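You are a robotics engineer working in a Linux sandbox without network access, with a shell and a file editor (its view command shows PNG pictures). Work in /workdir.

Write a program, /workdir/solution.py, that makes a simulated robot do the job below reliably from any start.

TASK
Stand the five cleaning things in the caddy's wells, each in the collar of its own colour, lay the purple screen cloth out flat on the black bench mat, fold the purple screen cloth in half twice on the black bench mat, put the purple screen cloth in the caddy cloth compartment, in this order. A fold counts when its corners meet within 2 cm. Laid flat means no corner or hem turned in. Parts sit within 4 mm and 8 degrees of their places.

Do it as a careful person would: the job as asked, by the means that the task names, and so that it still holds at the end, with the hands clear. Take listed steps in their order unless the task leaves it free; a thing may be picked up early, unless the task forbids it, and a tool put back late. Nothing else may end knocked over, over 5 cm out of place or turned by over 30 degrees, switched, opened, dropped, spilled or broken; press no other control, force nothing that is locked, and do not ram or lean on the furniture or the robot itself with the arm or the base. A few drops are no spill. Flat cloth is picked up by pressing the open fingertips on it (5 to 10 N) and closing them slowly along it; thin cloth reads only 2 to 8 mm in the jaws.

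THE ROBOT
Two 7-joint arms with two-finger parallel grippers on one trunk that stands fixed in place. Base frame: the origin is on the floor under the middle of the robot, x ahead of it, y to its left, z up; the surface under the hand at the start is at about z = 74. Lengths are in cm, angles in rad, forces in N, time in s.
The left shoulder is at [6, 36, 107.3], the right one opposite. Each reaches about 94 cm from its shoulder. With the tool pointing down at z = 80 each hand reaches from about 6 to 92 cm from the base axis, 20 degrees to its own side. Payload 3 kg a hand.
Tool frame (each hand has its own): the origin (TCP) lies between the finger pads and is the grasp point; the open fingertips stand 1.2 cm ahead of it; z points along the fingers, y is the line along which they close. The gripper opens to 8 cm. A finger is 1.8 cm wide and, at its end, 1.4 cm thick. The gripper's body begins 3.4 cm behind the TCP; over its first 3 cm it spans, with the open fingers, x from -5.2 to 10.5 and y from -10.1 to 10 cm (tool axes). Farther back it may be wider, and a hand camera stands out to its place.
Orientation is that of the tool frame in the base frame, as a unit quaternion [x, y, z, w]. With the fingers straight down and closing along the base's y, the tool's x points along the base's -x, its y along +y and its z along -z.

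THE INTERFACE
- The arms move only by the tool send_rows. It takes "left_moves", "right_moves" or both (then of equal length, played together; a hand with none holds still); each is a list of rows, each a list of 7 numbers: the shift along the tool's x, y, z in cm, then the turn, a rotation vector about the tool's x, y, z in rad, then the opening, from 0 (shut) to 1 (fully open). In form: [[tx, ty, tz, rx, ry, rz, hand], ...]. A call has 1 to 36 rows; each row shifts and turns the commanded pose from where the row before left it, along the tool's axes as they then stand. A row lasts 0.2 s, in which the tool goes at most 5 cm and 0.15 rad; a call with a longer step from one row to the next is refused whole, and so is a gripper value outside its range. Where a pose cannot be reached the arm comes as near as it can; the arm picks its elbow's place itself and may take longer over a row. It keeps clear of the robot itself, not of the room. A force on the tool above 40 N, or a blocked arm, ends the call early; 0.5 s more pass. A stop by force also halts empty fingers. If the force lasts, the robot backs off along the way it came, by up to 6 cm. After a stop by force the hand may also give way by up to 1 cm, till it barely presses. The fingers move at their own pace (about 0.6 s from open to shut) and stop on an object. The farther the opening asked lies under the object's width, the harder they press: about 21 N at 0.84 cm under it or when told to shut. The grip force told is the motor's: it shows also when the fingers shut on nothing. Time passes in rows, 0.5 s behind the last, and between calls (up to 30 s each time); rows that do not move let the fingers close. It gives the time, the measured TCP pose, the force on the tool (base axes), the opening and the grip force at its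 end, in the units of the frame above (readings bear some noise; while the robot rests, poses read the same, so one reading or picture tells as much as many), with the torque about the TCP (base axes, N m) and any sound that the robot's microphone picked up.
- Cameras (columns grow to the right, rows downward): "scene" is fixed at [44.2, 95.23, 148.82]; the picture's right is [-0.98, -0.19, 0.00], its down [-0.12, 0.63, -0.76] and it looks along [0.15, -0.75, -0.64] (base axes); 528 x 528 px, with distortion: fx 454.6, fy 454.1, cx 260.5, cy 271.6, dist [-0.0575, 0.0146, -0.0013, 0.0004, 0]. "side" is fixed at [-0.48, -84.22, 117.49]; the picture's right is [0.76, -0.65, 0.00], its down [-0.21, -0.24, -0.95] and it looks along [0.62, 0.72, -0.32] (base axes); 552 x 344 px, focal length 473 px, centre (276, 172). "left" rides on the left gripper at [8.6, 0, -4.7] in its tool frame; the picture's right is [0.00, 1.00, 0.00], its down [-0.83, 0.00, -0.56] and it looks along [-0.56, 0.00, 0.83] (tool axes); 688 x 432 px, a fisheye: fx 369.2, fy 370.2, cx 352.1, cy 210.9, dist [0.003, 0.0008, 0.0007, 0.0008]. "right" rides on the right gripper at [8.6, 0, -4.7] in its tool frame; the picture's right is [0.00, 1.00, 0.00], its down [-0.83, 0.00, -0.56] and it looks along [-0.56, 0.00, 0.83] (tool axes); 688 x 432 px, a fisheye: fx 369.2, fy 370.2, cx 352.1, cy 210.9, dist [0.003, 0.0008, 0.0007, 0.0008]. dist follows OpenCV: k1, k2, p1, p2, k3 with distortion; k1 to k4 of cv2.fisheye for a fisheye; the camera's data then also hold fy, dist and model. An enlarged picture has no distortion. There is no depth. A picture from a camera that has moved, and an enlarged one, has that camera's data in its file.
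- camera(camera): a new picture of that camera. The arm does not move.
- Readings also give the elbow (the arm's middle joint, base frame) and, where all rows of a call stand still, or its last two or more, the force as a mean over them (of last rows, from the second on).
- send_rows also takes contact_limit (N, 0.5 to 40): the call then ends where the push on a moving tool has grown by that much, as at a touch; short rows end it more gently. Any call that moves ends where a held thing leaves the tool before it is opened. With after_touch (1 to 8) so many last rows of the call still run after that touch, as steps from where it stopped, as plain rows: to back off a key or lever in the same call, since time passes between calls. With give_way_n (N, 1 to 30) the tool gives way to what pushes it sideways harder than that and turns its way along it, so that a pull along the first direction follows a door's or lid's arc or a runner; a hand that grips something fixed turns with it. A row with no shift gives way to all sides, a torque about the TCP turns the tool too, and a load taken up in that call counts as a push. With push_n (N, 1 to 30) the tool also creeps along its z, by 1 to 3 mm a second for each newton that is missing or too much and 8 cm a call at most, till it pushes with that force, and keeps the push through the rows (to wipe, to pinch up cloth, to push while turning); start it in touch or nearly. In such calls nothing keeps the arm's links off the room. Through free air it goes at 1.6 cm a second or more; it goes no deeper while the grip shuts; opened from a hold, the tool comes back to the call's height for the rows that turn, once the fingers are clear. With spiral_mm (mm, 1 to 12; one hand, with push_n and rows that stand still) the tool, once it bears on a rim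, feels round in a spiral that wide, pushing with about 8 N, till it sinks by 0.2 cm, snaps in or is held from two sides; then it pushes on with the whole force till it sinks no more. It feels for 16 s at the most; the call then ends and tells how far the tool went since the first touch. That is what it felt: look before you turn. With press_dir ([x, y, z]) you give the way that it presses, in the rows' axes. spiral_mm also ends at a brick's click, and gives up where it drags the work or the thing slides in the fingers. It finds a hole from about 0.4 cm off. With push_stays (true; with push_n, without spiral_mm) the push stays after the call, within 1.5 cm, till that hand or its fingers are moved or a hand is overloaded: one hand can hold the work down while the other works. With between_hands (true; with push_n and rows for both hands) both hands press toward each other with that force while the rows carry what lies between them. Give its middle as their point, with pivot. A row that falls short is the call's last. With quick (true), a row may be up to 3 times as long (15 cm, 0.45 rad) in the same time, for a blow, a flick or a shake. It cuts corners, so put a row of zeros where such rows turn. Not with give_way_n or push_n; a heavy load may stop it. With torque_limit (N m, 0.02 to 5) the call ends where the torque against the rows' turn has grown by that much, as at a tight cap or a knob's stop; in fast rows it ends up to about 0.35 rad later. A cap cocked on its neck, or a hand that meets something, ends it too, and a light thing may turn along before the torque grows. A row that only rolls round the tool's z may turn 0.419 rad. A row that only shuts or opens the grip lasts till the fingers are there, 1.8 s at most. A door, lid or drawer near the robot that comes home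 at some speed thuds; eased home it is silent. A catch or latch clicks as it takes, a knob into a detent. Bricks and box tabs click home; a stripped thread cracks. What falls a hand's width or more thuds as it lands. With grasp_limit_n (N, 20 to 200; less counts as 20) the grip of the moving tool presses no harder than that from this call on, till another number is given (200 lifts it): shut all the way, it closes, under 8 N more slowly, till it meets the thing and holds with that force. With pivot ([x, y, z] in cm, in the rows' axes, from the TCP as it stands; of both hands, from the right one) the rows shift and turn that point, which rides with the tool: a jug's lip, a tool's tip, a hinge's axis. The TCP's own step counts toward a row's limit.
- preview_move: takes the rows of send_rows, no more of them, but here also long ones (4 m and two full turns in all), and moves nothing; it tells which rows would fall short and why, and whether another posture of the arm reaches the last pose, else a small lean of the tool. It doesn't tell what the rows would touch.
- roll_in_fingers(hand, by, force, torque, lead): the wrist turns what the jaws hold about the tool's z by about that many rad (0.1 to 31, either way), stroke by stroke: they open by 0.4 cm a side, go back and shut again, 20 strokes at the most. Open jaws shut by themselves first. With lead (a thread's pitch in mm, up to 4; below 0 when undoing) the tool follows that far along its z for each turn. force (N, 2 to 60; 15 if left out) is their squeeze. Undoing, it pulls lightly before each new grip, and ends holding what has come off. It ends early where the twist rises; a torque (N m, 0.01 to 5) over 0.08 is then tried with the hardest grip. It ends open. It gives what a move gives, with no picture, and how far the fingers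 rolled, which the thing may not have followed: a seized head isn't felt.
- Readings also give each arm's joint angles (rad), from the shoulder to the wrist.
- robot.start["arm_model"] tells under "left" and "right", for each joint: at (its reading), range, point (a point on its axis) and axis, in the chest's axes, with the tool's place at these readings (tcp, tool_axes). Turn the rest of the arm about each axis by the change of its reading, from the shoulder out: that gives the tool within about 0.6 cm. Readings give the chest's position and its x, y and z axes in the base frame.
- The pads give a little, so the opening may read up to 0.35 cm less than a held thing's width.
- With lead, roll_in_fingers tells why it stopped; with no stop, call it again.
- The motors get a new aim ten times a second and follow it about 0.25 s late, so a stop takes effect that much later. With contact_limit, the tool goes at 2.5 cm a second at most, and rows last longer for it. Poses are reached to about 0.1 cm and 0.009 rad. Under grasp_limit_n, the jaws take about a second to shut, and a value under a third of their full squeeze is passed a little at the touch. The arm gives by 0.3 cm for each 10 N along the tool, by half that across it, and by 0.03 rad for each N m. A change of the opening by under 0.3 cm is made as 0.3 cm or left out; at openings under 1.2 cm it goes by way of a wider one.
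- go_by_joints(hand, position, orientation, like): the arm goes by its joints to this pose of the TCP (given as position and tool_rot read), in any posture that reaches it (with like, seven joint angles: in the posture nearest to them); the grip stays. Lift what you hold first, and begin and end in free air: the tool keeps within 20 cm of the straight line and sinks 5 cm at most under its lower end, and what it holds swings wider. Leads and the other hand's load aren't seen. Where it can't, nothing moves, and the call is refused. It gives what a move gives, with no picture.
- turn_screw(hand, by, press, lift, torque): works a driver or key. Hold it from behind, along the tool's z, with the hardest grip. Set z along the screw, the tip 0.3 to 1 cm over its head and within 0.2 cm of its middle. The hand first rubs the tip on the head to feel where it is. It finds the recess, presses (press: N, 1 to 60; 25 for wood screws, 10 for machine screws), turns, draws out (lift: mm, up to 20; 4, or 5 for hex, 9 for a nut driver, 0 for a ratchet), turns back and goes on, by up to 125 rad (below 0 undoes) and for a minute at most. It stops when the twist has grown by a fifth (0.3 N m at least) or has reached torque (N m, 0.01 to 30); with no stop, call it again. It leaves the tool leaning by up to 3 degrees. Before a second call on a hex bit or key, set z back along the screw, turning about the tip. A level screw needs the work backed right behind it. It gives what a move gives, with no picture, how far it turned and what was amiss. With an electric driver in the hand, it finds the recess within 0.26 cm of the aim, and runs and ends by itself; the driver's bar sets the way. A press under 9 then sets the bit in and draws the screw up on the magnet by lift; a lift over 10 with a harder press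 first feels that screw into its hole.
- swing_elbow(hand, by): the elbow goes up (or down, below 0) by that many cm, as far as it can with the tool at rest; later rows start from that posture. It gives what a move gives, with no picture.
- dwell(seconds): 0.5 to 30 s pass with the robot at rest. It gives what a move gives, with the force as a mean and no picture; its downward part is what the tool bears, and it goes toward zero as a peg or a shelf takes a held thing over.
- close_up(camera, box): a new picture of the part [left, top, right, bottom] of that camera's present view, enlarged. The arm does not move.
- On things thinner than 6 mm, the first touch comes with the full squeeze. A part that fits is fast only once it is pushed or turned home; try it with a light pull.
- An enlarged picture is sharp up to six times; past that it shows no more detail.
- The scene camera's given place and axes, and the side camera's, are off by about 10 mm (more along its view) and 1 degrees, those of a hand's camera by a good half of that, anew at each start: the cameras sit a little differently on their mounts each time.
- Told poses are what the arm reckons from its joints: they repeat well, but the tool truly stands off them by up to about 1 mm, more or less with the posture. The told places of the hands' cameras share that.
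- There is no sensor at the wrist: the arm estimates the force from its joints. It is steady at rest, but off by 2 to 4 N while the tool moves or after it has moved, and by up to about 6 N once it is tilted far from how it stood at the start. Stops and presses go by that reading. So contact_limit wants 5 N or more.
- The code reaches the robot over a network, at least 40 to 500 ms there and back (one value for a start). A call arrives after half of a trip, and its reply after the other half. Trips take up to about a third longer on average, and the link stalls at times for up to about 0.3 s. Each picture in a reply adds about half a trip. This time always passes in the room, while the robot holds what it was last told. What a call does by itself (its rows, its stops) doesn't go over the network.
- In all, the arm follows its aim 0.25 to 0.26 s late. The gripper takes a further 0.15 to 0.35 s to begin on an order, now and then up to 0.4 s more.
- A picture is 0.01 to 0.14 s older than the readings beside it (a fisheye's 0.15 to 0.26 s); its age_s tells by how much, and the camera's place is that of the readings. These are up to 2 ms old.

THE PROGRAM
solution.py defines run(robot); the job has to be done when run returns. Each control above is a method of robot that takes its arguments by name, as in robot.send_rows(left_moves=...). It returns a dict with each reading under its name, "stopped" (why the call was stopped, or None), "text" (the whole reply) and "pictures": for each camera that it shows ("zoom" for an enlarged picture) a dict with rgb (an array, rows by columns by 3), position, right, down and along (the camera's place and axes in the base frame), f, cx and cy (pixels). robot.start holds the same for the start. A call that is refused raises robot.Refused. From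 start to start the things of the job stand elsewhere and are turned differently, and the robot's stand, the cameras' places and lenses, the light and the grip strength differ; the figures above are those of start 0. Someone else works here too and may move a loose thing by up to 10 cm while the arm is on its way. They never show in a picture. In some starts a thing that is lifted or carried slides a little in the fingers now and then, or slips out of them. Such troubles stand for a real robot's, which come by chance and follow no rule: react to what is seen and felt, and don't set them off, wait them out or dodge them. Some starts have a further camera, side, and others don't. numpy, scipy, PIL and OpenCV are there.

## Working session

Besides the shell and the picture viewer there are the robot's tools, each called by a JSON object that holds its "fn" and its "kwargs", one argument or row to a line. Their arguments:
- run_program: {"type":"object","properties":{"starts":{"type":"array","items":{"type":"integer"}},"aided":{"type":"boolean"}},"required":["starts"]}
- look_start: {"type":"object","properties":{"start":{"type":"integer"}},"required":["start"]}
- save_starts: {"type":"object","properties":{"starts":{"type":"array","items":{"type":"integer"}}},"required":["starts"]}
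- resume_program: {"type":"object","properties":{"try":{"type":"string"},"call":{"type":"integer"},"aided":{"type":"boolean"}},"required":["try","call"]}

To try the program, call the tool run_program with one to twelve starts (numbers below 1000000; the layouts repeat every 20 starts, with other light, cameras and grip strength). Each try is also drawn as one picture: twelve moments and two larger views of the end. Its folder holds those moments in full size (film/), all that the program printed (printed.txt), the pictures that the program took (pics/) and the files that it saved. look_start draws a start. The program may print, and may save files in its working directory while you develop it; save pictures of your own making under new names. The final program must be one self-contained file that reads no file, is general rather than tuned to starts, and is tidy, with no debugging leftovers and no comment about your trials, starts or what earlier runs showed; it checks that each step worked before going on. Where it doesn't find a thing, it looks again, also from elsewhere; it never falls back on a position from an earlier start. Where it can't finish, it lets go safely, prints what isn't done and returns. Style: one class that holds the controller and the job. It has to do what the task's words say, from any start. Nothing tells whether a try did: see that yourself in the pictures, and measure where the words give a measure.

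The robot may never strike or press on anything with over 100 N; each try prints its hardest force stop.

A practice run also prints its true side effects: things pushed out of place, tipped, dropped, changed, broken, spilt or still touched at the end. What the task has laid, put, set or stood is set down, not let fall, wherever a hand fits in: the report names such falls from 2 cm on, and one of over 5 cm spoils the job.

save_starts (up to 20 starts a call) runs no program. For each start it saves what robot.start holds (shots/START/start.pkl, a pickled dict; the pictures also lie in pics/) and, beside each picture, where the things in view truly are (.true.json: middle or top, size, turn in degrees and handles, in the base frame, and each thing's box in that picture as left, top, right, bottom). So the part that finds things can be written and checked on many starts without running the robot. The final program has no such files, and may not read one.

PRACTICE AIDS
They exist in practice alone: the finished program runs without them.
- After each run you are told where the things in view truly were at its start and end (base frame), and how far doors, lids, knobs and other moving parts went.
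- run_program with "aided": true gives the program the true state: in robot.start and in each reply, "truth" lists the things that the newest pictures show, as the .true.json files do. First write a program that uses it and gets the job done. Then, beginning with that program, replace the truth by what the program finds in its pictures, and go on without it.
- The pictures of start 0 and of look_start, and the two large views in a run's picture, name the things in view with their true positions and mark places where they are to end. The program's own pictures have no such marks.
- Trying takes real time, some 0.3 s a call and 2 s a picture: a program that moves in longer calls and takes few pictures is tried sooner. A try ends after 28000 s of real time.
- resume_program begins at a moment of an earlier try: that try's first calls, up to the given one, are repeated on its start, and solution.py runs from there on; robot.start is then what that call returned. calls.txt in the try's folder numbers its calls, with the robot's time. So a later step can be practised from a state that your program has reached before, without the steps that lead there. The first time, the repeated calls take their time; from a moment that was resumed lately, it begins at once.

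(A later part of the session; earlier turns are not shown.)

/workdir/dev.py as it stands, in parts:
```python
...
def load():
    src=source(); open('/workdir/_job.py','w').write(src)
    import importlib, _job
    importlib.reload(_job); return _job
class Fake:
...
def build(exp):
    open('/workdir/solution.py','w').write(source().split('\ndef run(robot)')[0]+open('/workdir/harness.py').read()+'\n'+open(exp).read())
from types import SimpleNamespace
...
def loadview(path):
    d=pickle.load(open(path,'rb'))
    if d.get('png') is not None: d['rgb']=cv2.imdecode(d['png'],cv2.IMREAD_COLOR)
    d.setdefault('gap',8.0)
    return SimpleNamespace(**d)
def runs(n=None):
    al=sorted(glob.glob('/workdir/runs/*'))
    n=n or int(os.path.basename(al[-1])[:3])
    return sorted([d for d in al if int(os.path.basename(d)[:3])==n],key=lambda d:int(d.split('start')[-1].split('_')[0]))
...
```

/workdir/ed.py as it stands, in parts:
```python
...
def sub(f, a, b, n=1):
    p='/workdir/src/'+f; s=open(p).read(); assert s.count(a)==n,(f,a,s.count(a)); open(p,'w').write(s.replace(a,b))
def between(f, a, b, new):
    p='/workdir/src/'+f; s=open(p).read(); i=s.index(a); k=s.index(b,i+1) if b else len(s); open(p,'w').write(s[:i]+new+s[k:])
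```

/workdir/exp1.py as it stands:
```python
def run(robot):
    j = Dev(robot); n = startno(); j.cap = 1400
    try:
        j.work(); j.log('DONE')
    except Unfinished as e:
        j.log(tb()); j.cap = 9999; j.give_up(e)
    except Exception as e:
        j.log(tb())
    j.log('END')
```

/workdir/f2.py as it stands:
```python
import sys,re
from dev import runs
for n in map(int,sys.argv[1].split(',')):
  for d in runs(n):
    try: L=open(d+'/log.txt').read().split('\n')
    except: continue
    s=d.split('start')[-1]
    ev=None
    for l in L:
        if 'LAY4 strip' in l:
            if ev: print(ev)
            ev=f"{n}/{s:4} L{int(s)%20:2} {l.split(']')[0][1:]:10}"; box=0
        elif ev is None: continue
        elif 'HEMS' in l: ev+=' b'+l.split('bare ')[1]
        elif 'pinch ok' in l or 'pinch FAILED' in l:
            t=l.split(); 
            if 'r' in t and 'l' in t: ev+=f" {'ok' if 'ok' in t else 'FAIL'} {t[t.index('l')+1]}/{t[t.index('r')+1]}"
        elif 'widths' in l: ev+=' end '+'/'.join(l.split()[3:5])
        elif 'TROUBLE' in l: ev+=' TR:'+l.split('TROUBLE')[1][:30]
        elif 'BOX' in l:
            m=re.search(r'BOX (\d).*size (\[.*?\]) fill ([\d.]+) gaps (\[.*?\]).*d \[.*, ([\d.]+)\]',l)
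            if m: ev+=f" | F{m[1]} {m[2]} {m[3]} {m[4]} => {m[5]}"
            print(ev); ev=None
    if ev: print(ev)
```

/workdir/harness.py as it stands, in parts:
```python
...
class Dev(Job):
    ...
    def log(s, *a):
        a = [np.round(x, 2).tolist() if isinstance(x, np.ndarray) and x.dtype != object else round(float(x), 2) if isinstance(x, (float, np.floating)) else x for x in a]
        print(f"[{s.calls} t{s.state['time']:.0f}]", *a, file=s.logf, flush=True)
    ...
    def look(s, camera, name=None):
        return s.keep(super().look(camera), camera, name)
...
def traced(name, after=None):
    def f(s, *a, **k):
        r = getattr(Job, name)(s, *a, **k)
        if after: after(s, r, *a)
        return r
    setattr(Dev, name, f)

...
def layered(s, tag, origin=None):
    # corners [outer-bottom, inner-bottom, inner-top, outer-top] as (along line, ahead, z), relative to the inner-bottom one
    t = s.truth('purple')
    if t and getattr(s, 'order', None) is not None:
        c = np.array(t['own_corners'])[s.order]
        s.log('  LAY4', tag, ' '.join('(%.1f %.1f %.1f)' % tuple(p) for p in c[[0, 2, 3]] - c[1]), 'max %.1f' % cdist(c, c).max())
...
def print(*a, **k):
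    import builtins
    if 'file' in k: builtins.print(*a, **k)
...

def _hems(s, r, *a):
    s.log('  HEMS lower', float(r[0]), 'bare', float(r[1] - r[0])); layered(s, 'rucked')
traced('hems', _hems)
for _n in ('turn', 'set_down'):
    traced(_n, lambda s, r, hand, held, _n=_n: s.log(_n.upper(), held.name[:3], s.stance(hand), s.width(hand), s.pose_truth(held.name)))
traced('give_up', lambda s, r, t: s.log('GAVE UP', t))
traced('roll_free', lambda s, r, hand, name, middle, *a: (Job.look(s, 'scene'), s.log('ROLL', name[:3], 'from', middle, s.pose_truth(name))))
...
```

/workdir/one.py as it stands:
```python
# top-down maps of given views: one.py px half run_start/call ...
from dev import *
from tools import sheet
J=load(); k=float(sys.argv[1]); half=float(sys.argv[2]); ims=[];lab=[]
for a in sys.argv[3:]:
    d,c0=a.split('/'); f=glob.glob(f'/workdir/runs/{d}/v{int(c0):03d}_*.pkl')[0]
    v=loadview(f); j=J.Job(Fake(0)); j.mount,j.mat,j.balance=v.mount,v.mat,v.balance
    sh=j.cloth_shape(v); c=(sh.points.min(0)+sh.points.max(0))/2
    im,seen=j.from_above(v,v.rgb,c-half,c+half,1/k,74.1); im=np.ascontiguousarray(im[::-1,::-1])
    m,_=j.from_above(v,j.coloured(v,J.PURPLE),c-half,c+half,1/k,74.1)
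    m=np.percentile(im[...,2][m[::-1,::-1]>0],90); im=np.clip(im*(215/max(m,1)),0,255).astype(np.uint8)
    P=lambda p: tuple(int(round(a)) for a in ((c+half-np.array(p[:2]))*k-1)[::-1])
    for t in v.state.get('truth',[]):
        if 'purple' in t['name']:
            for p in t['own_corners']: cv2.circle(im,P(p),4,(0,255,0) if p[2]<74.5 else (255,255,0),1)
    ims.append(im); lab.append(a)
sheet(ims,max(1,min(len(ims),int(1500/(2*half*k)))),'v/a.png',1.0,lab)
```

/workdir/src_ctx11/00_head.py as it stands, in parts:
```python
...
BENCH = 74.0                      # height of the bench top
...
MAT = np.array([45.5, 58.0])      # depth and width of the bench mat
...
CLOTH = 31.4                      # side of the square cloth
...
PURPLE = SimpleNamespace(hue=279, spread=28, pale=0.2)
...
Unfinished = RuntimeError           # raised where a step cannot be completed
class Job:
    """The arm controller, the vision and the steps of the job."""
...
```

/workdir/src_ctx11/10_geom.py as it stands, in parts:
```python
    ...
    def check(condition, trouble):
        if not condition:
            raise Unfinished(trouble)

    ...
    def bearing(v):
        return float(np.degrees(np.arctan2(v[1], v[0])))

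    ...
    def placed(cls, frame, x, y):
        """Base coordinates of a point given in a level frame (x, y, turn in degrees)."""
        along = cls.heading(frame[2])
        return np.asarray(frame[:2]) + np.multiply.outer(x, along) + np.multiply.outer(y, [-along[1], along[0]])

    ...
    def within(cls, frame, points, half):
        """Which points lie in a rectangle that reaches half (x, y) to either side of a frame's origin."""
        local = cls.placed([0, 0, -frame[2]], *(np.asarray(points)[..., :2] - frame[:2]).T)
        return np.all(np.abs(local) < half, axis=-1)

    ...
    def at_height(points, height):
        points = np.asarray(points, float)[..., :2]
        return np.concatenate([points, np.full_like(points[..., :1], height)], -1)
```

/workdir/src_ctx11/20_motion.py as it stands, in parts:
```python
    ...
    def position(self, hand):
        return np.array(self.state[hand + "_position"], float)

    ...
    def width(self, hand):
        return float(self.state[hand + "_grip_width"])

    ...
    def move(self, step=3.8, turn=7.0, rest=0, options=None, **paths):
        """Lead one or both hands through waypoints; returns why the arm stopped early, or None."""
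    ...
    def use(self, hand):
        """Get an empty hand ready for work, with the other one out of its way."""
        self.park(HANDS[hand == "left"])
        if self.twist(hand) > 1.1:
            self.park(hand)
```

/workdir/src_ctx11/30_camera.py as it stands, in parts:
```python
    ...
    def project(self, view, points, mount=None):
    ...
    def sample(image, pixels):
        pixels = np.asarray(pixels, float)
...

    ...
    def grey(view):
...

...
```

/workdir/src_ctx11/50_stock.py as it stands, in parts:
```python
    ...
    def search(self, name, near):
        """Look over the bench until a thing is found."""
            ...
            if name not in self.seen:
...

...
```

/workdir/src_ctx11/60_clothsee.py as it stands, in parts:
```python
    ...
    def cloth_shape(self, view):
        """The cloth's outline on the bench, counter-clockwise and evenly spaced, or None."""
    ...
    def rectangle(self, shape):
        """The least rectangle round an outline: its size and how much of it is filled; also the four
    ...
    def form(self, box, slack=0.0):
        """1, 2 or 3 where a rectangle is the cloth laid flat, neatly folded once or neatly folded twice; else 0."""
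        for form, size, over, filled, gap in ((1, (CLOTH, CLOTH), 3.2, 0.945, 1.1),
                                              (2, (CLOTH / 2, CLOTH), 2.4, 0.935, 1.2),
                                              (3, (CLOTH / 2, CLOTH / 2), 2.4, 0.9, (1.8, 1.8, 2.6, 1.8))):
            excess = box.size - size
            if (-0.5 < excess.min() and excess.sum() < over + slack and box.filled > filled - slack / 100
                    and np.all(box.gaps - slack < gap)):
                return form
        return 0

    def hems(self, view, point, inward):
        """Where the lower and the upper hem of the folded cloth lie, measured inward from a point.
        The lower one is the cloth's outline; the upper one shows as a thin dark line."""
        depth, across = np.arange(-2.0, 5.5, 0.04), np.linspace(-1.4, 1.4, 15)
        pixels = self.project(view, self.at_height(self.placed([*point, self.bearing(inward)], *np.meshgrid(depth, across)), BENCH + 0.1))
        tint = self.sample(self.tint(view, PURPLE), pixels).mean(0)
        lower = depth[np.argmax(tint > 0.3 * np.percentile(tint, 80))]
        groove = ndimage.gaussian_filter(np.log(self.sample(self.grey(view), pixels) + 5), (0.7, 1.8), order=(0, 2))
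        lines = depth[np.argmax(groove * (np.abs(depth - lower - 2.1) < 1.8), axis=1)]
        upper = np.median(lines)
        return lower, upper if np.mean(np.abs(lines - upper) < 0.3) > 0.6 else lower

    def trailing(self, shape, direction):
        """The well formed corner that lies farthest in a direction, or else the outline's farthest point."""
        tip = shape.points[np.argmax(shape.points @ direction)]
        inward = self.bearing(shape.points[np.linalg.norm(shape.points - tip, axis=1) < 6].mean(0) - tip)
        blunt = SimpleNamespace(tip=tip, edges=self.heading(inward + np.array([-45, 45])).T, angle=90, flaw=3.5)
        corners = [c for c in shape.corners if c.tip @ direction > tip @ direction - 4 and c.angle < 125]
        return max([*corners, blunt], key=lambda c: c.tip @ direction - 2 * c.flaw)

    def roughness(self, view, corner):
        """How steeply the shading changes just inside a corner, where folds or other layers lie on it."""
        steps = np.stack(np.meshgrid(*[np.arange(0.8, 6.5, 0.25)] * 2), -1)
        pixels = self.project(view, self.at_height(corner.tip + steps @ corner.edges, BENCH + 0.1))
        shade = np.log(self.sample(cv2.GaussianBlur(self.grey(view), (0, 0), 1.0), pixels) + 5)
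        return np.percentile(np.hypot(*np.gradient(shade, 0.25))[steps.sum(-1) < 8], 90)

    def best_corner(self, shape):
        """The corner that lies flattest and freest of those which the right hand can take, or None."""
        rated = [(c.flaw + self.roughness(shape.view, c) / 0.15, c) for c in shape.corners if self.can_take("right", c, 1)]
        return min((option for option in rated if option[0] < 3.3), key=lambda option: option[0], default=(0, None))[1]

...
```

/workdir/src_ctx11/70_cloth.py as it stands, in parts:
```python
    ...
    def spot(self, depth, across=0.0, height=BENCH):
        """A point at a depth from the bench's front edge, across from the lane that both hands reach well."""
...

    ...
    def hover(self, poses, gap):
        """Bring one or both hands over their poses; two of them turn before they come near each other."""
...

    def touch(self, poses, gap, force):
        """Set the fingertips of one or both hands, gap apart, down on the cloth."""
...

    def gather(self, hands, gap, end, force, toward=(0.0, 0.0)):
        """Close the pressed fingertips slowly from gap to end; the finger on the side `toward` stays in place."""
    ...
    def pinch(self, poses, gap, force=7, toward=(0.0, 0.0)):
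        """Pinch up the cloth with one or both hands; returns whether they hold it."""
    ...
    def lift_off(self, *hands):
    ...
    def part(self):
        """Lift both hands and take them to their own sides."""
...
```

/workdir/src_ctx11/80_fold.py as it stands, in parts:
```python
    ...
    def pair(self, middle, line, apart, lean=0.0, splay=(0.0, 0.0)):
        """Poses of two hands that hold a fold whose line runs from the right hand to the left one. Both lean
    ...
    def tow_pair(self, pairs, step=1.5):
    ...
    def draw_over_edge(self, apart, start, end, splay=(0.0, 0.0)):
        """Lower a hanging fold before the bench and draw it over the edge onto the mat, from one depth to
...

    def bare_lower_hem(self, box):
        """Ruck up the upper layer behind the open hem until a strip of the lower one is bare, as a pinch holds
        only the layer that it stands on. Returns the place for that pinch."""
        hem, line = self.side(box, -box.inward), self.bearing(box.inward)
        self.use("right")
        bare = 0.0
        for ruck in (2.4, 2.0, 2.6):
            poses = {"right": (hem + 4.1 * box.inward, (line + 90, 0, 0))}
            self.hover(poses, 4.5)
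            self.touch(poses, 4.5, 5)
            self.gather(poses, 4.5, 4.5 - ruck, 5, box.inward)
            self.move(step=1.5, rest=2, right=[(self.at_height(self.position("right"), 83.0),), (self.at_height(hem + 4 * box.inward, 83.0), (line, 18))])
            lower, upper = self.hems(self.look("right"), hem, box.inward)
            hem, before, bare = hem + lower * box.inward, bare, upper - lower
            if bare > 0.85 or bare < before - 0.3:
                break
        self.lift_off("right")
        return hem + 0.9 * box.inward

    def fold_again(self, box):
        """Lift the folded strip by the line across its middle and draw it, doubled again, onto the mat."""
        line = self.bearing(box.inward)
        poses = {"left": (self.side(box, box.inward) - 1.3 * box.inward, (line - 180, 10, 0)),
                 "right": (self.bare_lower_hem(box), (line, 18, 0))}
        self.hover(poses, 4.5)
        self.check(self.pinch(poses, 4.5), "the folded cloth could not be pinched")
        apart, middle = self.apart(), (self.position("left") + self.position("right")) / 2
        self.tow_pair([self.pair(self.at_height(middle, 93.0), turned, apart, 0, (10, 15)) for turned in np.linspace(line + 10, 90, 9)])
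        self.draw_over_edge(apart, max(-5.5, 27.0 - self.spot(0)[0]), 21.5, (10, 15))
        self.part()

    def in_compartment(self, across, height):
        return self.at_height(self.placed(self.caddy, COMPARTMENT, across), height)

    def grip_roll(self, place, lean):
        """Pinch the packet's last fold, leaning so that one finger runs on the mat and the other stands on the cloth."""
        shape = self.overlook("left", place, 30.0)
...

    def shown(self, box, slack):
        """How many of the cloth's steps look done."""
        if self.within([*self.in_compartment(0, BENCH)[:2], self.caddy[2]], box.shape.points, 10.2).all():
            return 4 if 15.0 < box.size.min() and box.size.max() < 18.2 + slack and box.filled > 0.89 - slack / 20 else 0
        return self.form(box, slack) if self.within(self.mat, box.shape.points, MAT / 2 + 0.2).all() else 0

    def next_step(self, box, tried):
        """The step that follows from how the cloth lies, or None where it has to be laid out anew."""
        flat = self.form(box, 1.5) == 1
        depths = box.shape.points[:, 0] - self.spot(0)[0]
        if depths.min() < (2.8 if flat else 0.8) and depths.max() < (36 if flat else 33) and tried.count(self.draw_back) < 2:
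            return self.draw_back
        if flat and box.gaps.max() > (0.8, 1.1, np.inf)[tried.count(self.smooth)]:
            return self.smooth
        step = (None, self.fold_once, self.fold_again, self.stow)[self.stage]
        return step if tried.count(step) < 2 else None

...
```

```bash
cd /workdir; cat > pf2.py <<'EOF'
from dev import *
import re
from scipy import ndimage
J=load()
for n in map(int,sys.argv[1].split(',')):
  for d in runs(n):
    st=d.split('start')[-1]
    fs={int(re.match(r'v(\d+)',os.path.basename(f)).group(1)):f for f in glob.glob(d+'/v[0-9]*.pkl')}
    if not os.path.exists(d+'/log.txt'): continue
    LL=open(d+'/log.txt').read().split('\n'); want=False
    for l in LL:
        if 'FOLD_AGAIN done' in l or 'FOLD_ONCE done' in l: want=l.split()[2]
        if want and 'BOX' in l:
            c0=int(l[1:].split()[0]); v=loadview(fs[max(c for c in fs if c<=c0)])
            j=J.Job(Fake(0)); j.mount,j.mat,j.balance=v.mount,v.mat,v.balance
            sh=j.cloth_shape(v); b=j.rectangle(sh)
            if want=='FOLD_AGAIN':
              g=np.stack(np.meshgrid(np.arange(-6.5,4.5,0.25),np.arange(-5.0,6.0,0.25)),-1)
            else: g=np.stack(np.meshgrid(np.arange(-6,6,0.25),np.arange(-13.0,13.0,0.25)),-1)
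            pix=j.project(v,j.at_height(b.middle+g@np.array([b.inward,b.leftward]),74.1))
            shade=np.log(j.sample(cv2.GaussianBlur(j.grey(v),(0,0),1.0),pix)+5)
            out=[]
            for s in (0.01,1,1.5):
                gr=np.hypot(*np.gradient(ndimage.gaussian_filter(shade,s),0.25)); out.append('%.3f'%np.percentile(gr,98))
            mm=re.search(r'd \[.*, ([\d.]+)\]',l)
            print(n,st,c0,want[5:],mm and mm[1],*out)
            want=False
EOF
python3 pf2.py 55,57 | sort -k4,4 -k7,7n | paste - - 
```

```text
57 154 296 AGAIN 1.2 0.086 0.045 0.036	55 40 578 AGAIN 2.1 0.094 0.050 0.042
57 127 366 AGAIN 1.4 0.090 0.050 0.043	57 134 393 AGAIN 1.1 0.094 0.050 0.039
57 124 325 AGAIN 1.4 0.094 0.051 0.044	55 46 381 AGAIN 1.1 0.098 0.059 0.051
57 120 523 AGAIN 1.7 0.107 0.060 0.049	57 158 413 AGAIN 4.7 0.113 0.060 0.045
55 45 315 AGAIN 1.4 0.093 0.063 0.054	57 154 434 AGAIN 1.3 0.097 0.063 0.054
57 129 393 AGAIN 1.3 0.109 0.065 0.057	55 51 333 AGAIN 1.2 0.109 0.066 0.057
57 144 339 AGAIN 1.0 0.108 0.071 0.061	55 47 291 AGAIN 1.4 0.121 0.072 0.060
55 42 357 AGAIN 1.3 0.116 0.076 0.065	57 147 356 AGAIN 1.4 0.140 0.076 0.061
55 48 344 AGAIN 1.2 0.119 0.079 0.069	57 124 446 AGAIN 1.9 0.125 0.083 0.066
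55 41 277 AGAIN 1.3 0.120 0.088 0.080	55 43 281 AGAIN 1.4 0.146 0.119 0.115
55 50 314 AGAIN 1.0 0.156 0.128 0.116	57 120 411 AGAIN 8.4 0.165 0.146 0.224
57 149 522 AGAIN 3.9 0.312 0.240 0.185	57 154 269 ONCE 31.5 0.061 0.036 0.031
57 158 377 ONCE 32.0 0.099 0.046 0.037	57 124 297 ONCE 31.5 0.089 0.048 0.041
55 46 353 ONCE 31.6 0.092 0.049 0.043	55 51 304 ONCE 31.4 0.095 0.050 0.042
57 124 403 ONCE 32.0 0.090 0.050 0.042	57 154 407 ONCE 32.3 0.091 0.050 0.040
57 147 328 ONCE 31.6 0.112 0.052 0.044	55 47 254 ONCE 31.7 0.096 0.053 0.044
57 120 496 ONCE 31.4 0.097 0.054 0.048	57 134 366 ONCE 31.7 0.093 0.054 0.047
57 127 338 ONCE 31.6 0.085 0.055 0.049	57 149 270 ONCE 31.7 0.093 0.057 0.051
57 149 494 ONCE 31.7 0.095 0.057 0.050	55 42 330 ONCE 32.0 0.099 0.058 0.050
57 120 384 ONCE 31.4 0.099 0.058 0.052	55 45 285 ONCE 31.8 0.085 0.059 0.055
55 48 307 ONCE 31.7 0.104 0.060 0.050	55 40 551 ONCE 31.9 0.100 0.065 0.060
57 129 364 ONCE 32.3 0.101 0.065 0.060	57 144 295 ONCE 31.7 0.099 0.066 0.061
55 41 250 ONCE 31.5 0.109 0.071 0.063	55 49 572 ONCE 31.6 0.117 0.085 0.078
55 43 254 ONCE 31.7 0.121 0.089 0.084	55 50 288 ONCE 31.5 0.122 0.104 0.098
```

```bash
cd /workdir; cat > e1.py <<'EOF'
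from ed import *
between('60_clothsee.py','    def hems(self','    def trailing(self','''    def waviness(self, box, way):
        """How far the side of a folded packet that faces a way strays from a straight line."""
        along, out = np.transpose((box.shape.points - box.middle) @ np.transpose([[-way[1], way[0]], way]))
        side = (np.abs(along) < 6.3) & (out > 0)
        return np.ptp(out[side] - np.polyval(np.polyfit(along[side], out[side], 1), along[side]))

    def shading(self, view, origin, ways, spans, blur):
        """How steeply the cloth's shading changes, as it does at ridges and hems, on a grid along two ways."""
        steps = np.stack(np.meshgrid(*(np.arange(*span, 0.25) for span in spans)), -1)
        pixels = self.project(view, self.at_height(origin + steps @ ways, BENCH + 0.1))
        shade = np.log(self.sample(cv2.GaussianBlur(self.grey(view), (0, 0), blur), pixels) + 5)
        return steps, np.hypot(*np.gradient(shade, 0.25))

    def neat(self, box, slack):
        """Whether a packet on the mat shows no stray corner at its hems and no ridge that would draw one in."""
        _, slopes = self.shading(box.shape.view, box.middle, np.array([box.inward, box.leftward]), ((-6.5, 4.5), (-5.0, 6.0)), 2.9)
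        return self.waviness(box, -box.inward) < 0.42 + slack / 2 and np.percentile(slopes, 98) < 0.17 + slack / 8

    def hems(self, view, point, inward):
        """Where the lower and the upper hem of the folded cloth lie, measured inward from a point. The lower one
        is the cloth's outline; the upper one shows as a thin dark line, and is NaN where it does not."""
        depth, across = np.arange(-2.0, 5.5, 0.04), np.linspace(-0.8, 0.8, 15)
        pixels = self.project(view, self.at_height(self.placed([*point, self.bearing(inward)], *np.meshgrid(depth, across)), BENCH + 0.1))
        tint = self.sample(self.tint(view, PURPLE), pixels).mean(0)
        lower = depth[np.argmax(tint > 0.3 * np.percentile(tint, 80))]
        groove = ndimage.gaussian_filter(np.log(self.sample(self.grey(view), pixels) + 5), (0.7, 1.8), order=(0, 2))
        lines = depth[np.argmax(groove * (np.abs(depth - lower - 2.1) < 1.8), axis=1)]
        upper = np.median(lines)
        return lower, upper if np.mean(np.abs(lines - upper) < 0.3) > 0.6 else np.nan

''')
between('60_clothsee.py','    def roughness(self','    def best_corner(self','''    def roughness(self, view, corner):
        """How much the shading shows of folds or other layers just inside a corner."""
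        steps, slopes = self.shading(view, corner.tip, corner.edges, [(0.8, 6.5)] * 2, 1.0)
        return np.percentile(slopes[steps.sum(-1) < 8], 90)

''')
sub('60_clothsee.py',"(3, (CLOTH / 2, CLOTH / 2), 2.4, 0.9,","(3, (CLOTH / 2, CLOTH / 2), 2.55, 0.9,")
between('80_fold.py','    def bare_lower_hem(self','    def in_compartment(self','''    def bare_lower_hem(self, box):
        """Ruck up the upper layer behind the open hem until the lower one is bare where the fingertips are to stand,
        as a pinch holds only the layer that it stands on. Returns that hem's middle and the bare strip's width."""
        hem, line, bare = self.side(box, -box.inward), self.bearing(box.inward), 0.0
        self.use("right")
        for ruck in (2.4, 1.4, 2.0, 2.6):
            poses = {"right": (hem + 4.1 * box.inward, (line + 90, 0, 0))}
            self.hover(poses, 4.5)
            self.touch(poses, 4.5, 5)
            self.gather(poses, 4.5, 4.5 - ruck, 5, box.inward)
            self.move(step=1.5, rest=2, right=[(self.at_height(self.position("right"), 83.0),),
                                               (self.at_height(hem + 4 * box.inward, 83.0), (line, 18))])
            view = self.look("right")
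            lower, upper = np.transpose([self.hems(view, hem + aside * box.leftward, box.inward) for aside in (-2.8, 2.8)])
            hem, before, bare = hem + lower.max() * box.inward, bare, np.nan_to_num(np.fmin(*upper) - lower.max())
            if bare > 0.62 or bare < before - 0.3:
                break
        self.lift_off("right")
        return hem, bare

    def fold_again(self, box):
        """Lift the folded strip by the line across its middle and draw it, doubled again, onto the mat."""
        line, (hem, bare) = self.bearing(box.inward), self.bare_lower_hem(box)
        if bare > 2.3:
            self.stage = 0
            raise Unfinished("a ridge stayed in the upper layer")
        tries = [{"left": (self.side(box, box.inward) - (1.3 + deeper) * box.inward, (line - 180, 10, 0)),
                  "right": (hem + (0.9 + deeper) * box.inward, (line, 18, 0))} for deeper in (0.0, 0.2)]
        self.hover(tries[0], 4.5)
        self.check(any(self.pinch(poses, 4.5) for poses in tries), "the folded cloth could not be pinched")
        apart, middle = self.apart(), (self.position("left") + self.position("right")) / 2
        self.tow_pair([self.pair(self.at_height(middle, 93.0), turned, apart, 0, (10, 15)) for turned in np.linspace(line + 10, 90, 9)])
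        self.draw_over_edge(apart, max(-5.5, 27.0 - self.spot(0)[0]), 21.5, (10, 15))
        self.part()

''')
between('80_fold.py','    def shown(self','    def next_step(self','''    def shown(self, box, slack):
        """How many of the cloth's steps look done."""
        if self.within([*self.in_compartment(0, BENCH)[:2], self.caddy[2]], box.shape.points, 10.2).all():
            square = 15.0 < box.size.min() and box.size.max() < 18.2 + slack and box.filled > 0.89 - slack / 20
            return 4 if square and max(self.waviness(box, -way) for way in (box.inward, box.leftward)) < 1.15 + slack else 0
        form = self.form(box, slack) if self.within(self.mat, box.shape.points, MAT / 2 + 0.2).all() else 0
        return form if form < 3 or self.neat(box, slack) else 0

''')
s=open('harness.py').read()
i=s.index('def _hems'); k=s.index("for _n in ('turn', 'set_down')")
s=s[:i]+'''def _hems(s, r, *a):
    s.log('  HEMS lower', float(r[0]), 'bare', float(r[1] - r[0]))
traced('hems', _hems)
traced('bare_lower_hem', lambda s, r, *a: (s.log('  BARE', float(r[1])), layered(s, 'rucked')))
traced('neat', lambda s, r, box, *a: s.log('  neat', r, s.waviness(box, -box.inward)))
'''+s[k:]
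open('harness.py','w').write(s)
EOF
python3 e1.py; cat > pf3.py <<'EOF'
from dev import *
import re
J=load()
for n in map(int,sys.argv[1].split(',')):
  for d in runs(n):
    st=d.split('start')[-1]
    fs={int(re.match(r'v(\d+)',os.path.basename(f)).group(1)):f for f in glob.glob(d+'/v[0-9]*.pkl')}
    LL=open(d+'/log.txt').read().split('\n'); want=False; out=[]
    for l in LL:
        if 'FOLD_AGAIN done' in l or 'STOW done' in l: want=l.split()[2]
        if want and 'BOX' in l:
            c0=int(l[1:].split()[0]); v=loadview(fs[max(c for c in fs if c<=c0)])
            j=J.Job(Fake(0)); j.mount,j.mat,j.balance,j.caddy=v.mount,v.mat,v.balance,v.caddy
            b=j.rectangle(j.cloth_shape(v)); mm=re.search(r'd \[.*, ([\d.]+)\]',l)
            out.append(f'{want[:4]} {mm[1]}->{j.shown(b,0)}'); want=False
    print(st,*out)
EOF
python3 pf3.py 55,57
```

```text
40 FOLD 2.1->0 STOW 2.4->0
41 FOLD 1.3->3 STOW 1.1->4
42 FOLD 1.3->3 STOW 0.9->4
43 FOLD 1.4->3 STOW 0.9->4
44
45 FOLD 1.4->3 STOW 1.3->4
46 FOLD 1.1->3 STOW 1.5->4
47 FOLD 1.4->3 STOW 1.1->4
48 FOLD 1.2->3 STOW 0.8->4
49
50 FOLD 1.0->3 STOW 0.7->4
51 FOLD 1.2->3 STOW 0.9->4
120 FOLD 8.4->0 FOLD 1.7->3 STOW 1.8->4
124 FOLD 1.4->3 FOLD 1.9->0 STOW 1.6->4
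127 FOLD 1.4->3 STOW 1.0->4
129 FOLD 1.3->3 STOW 1.8->4
134 FOLD 1.1->3 STOW 1.0->4
138
140
144 FOLD 1.0->3 STOW 0.9->4
147 FOLD 1.4->3 STOW 1.2->4
149 FOLD 3.9->0 STOW 2.0->4
154 FOLD 1.2->3 STOW 1.9->0 FOLD 1.3->3 STOW 1.5->4
158 FOLD 4.7->0 STOW 5.3->0
```

```bash
cd /workdir; sed -i 's/j.cap = 1400/j.cap = 1500/' exp1.py; python3 dev.py exp1.py; python3 -c "import ast;ast.parse(open('solution.py').read())"
```

```text
(no output)
```

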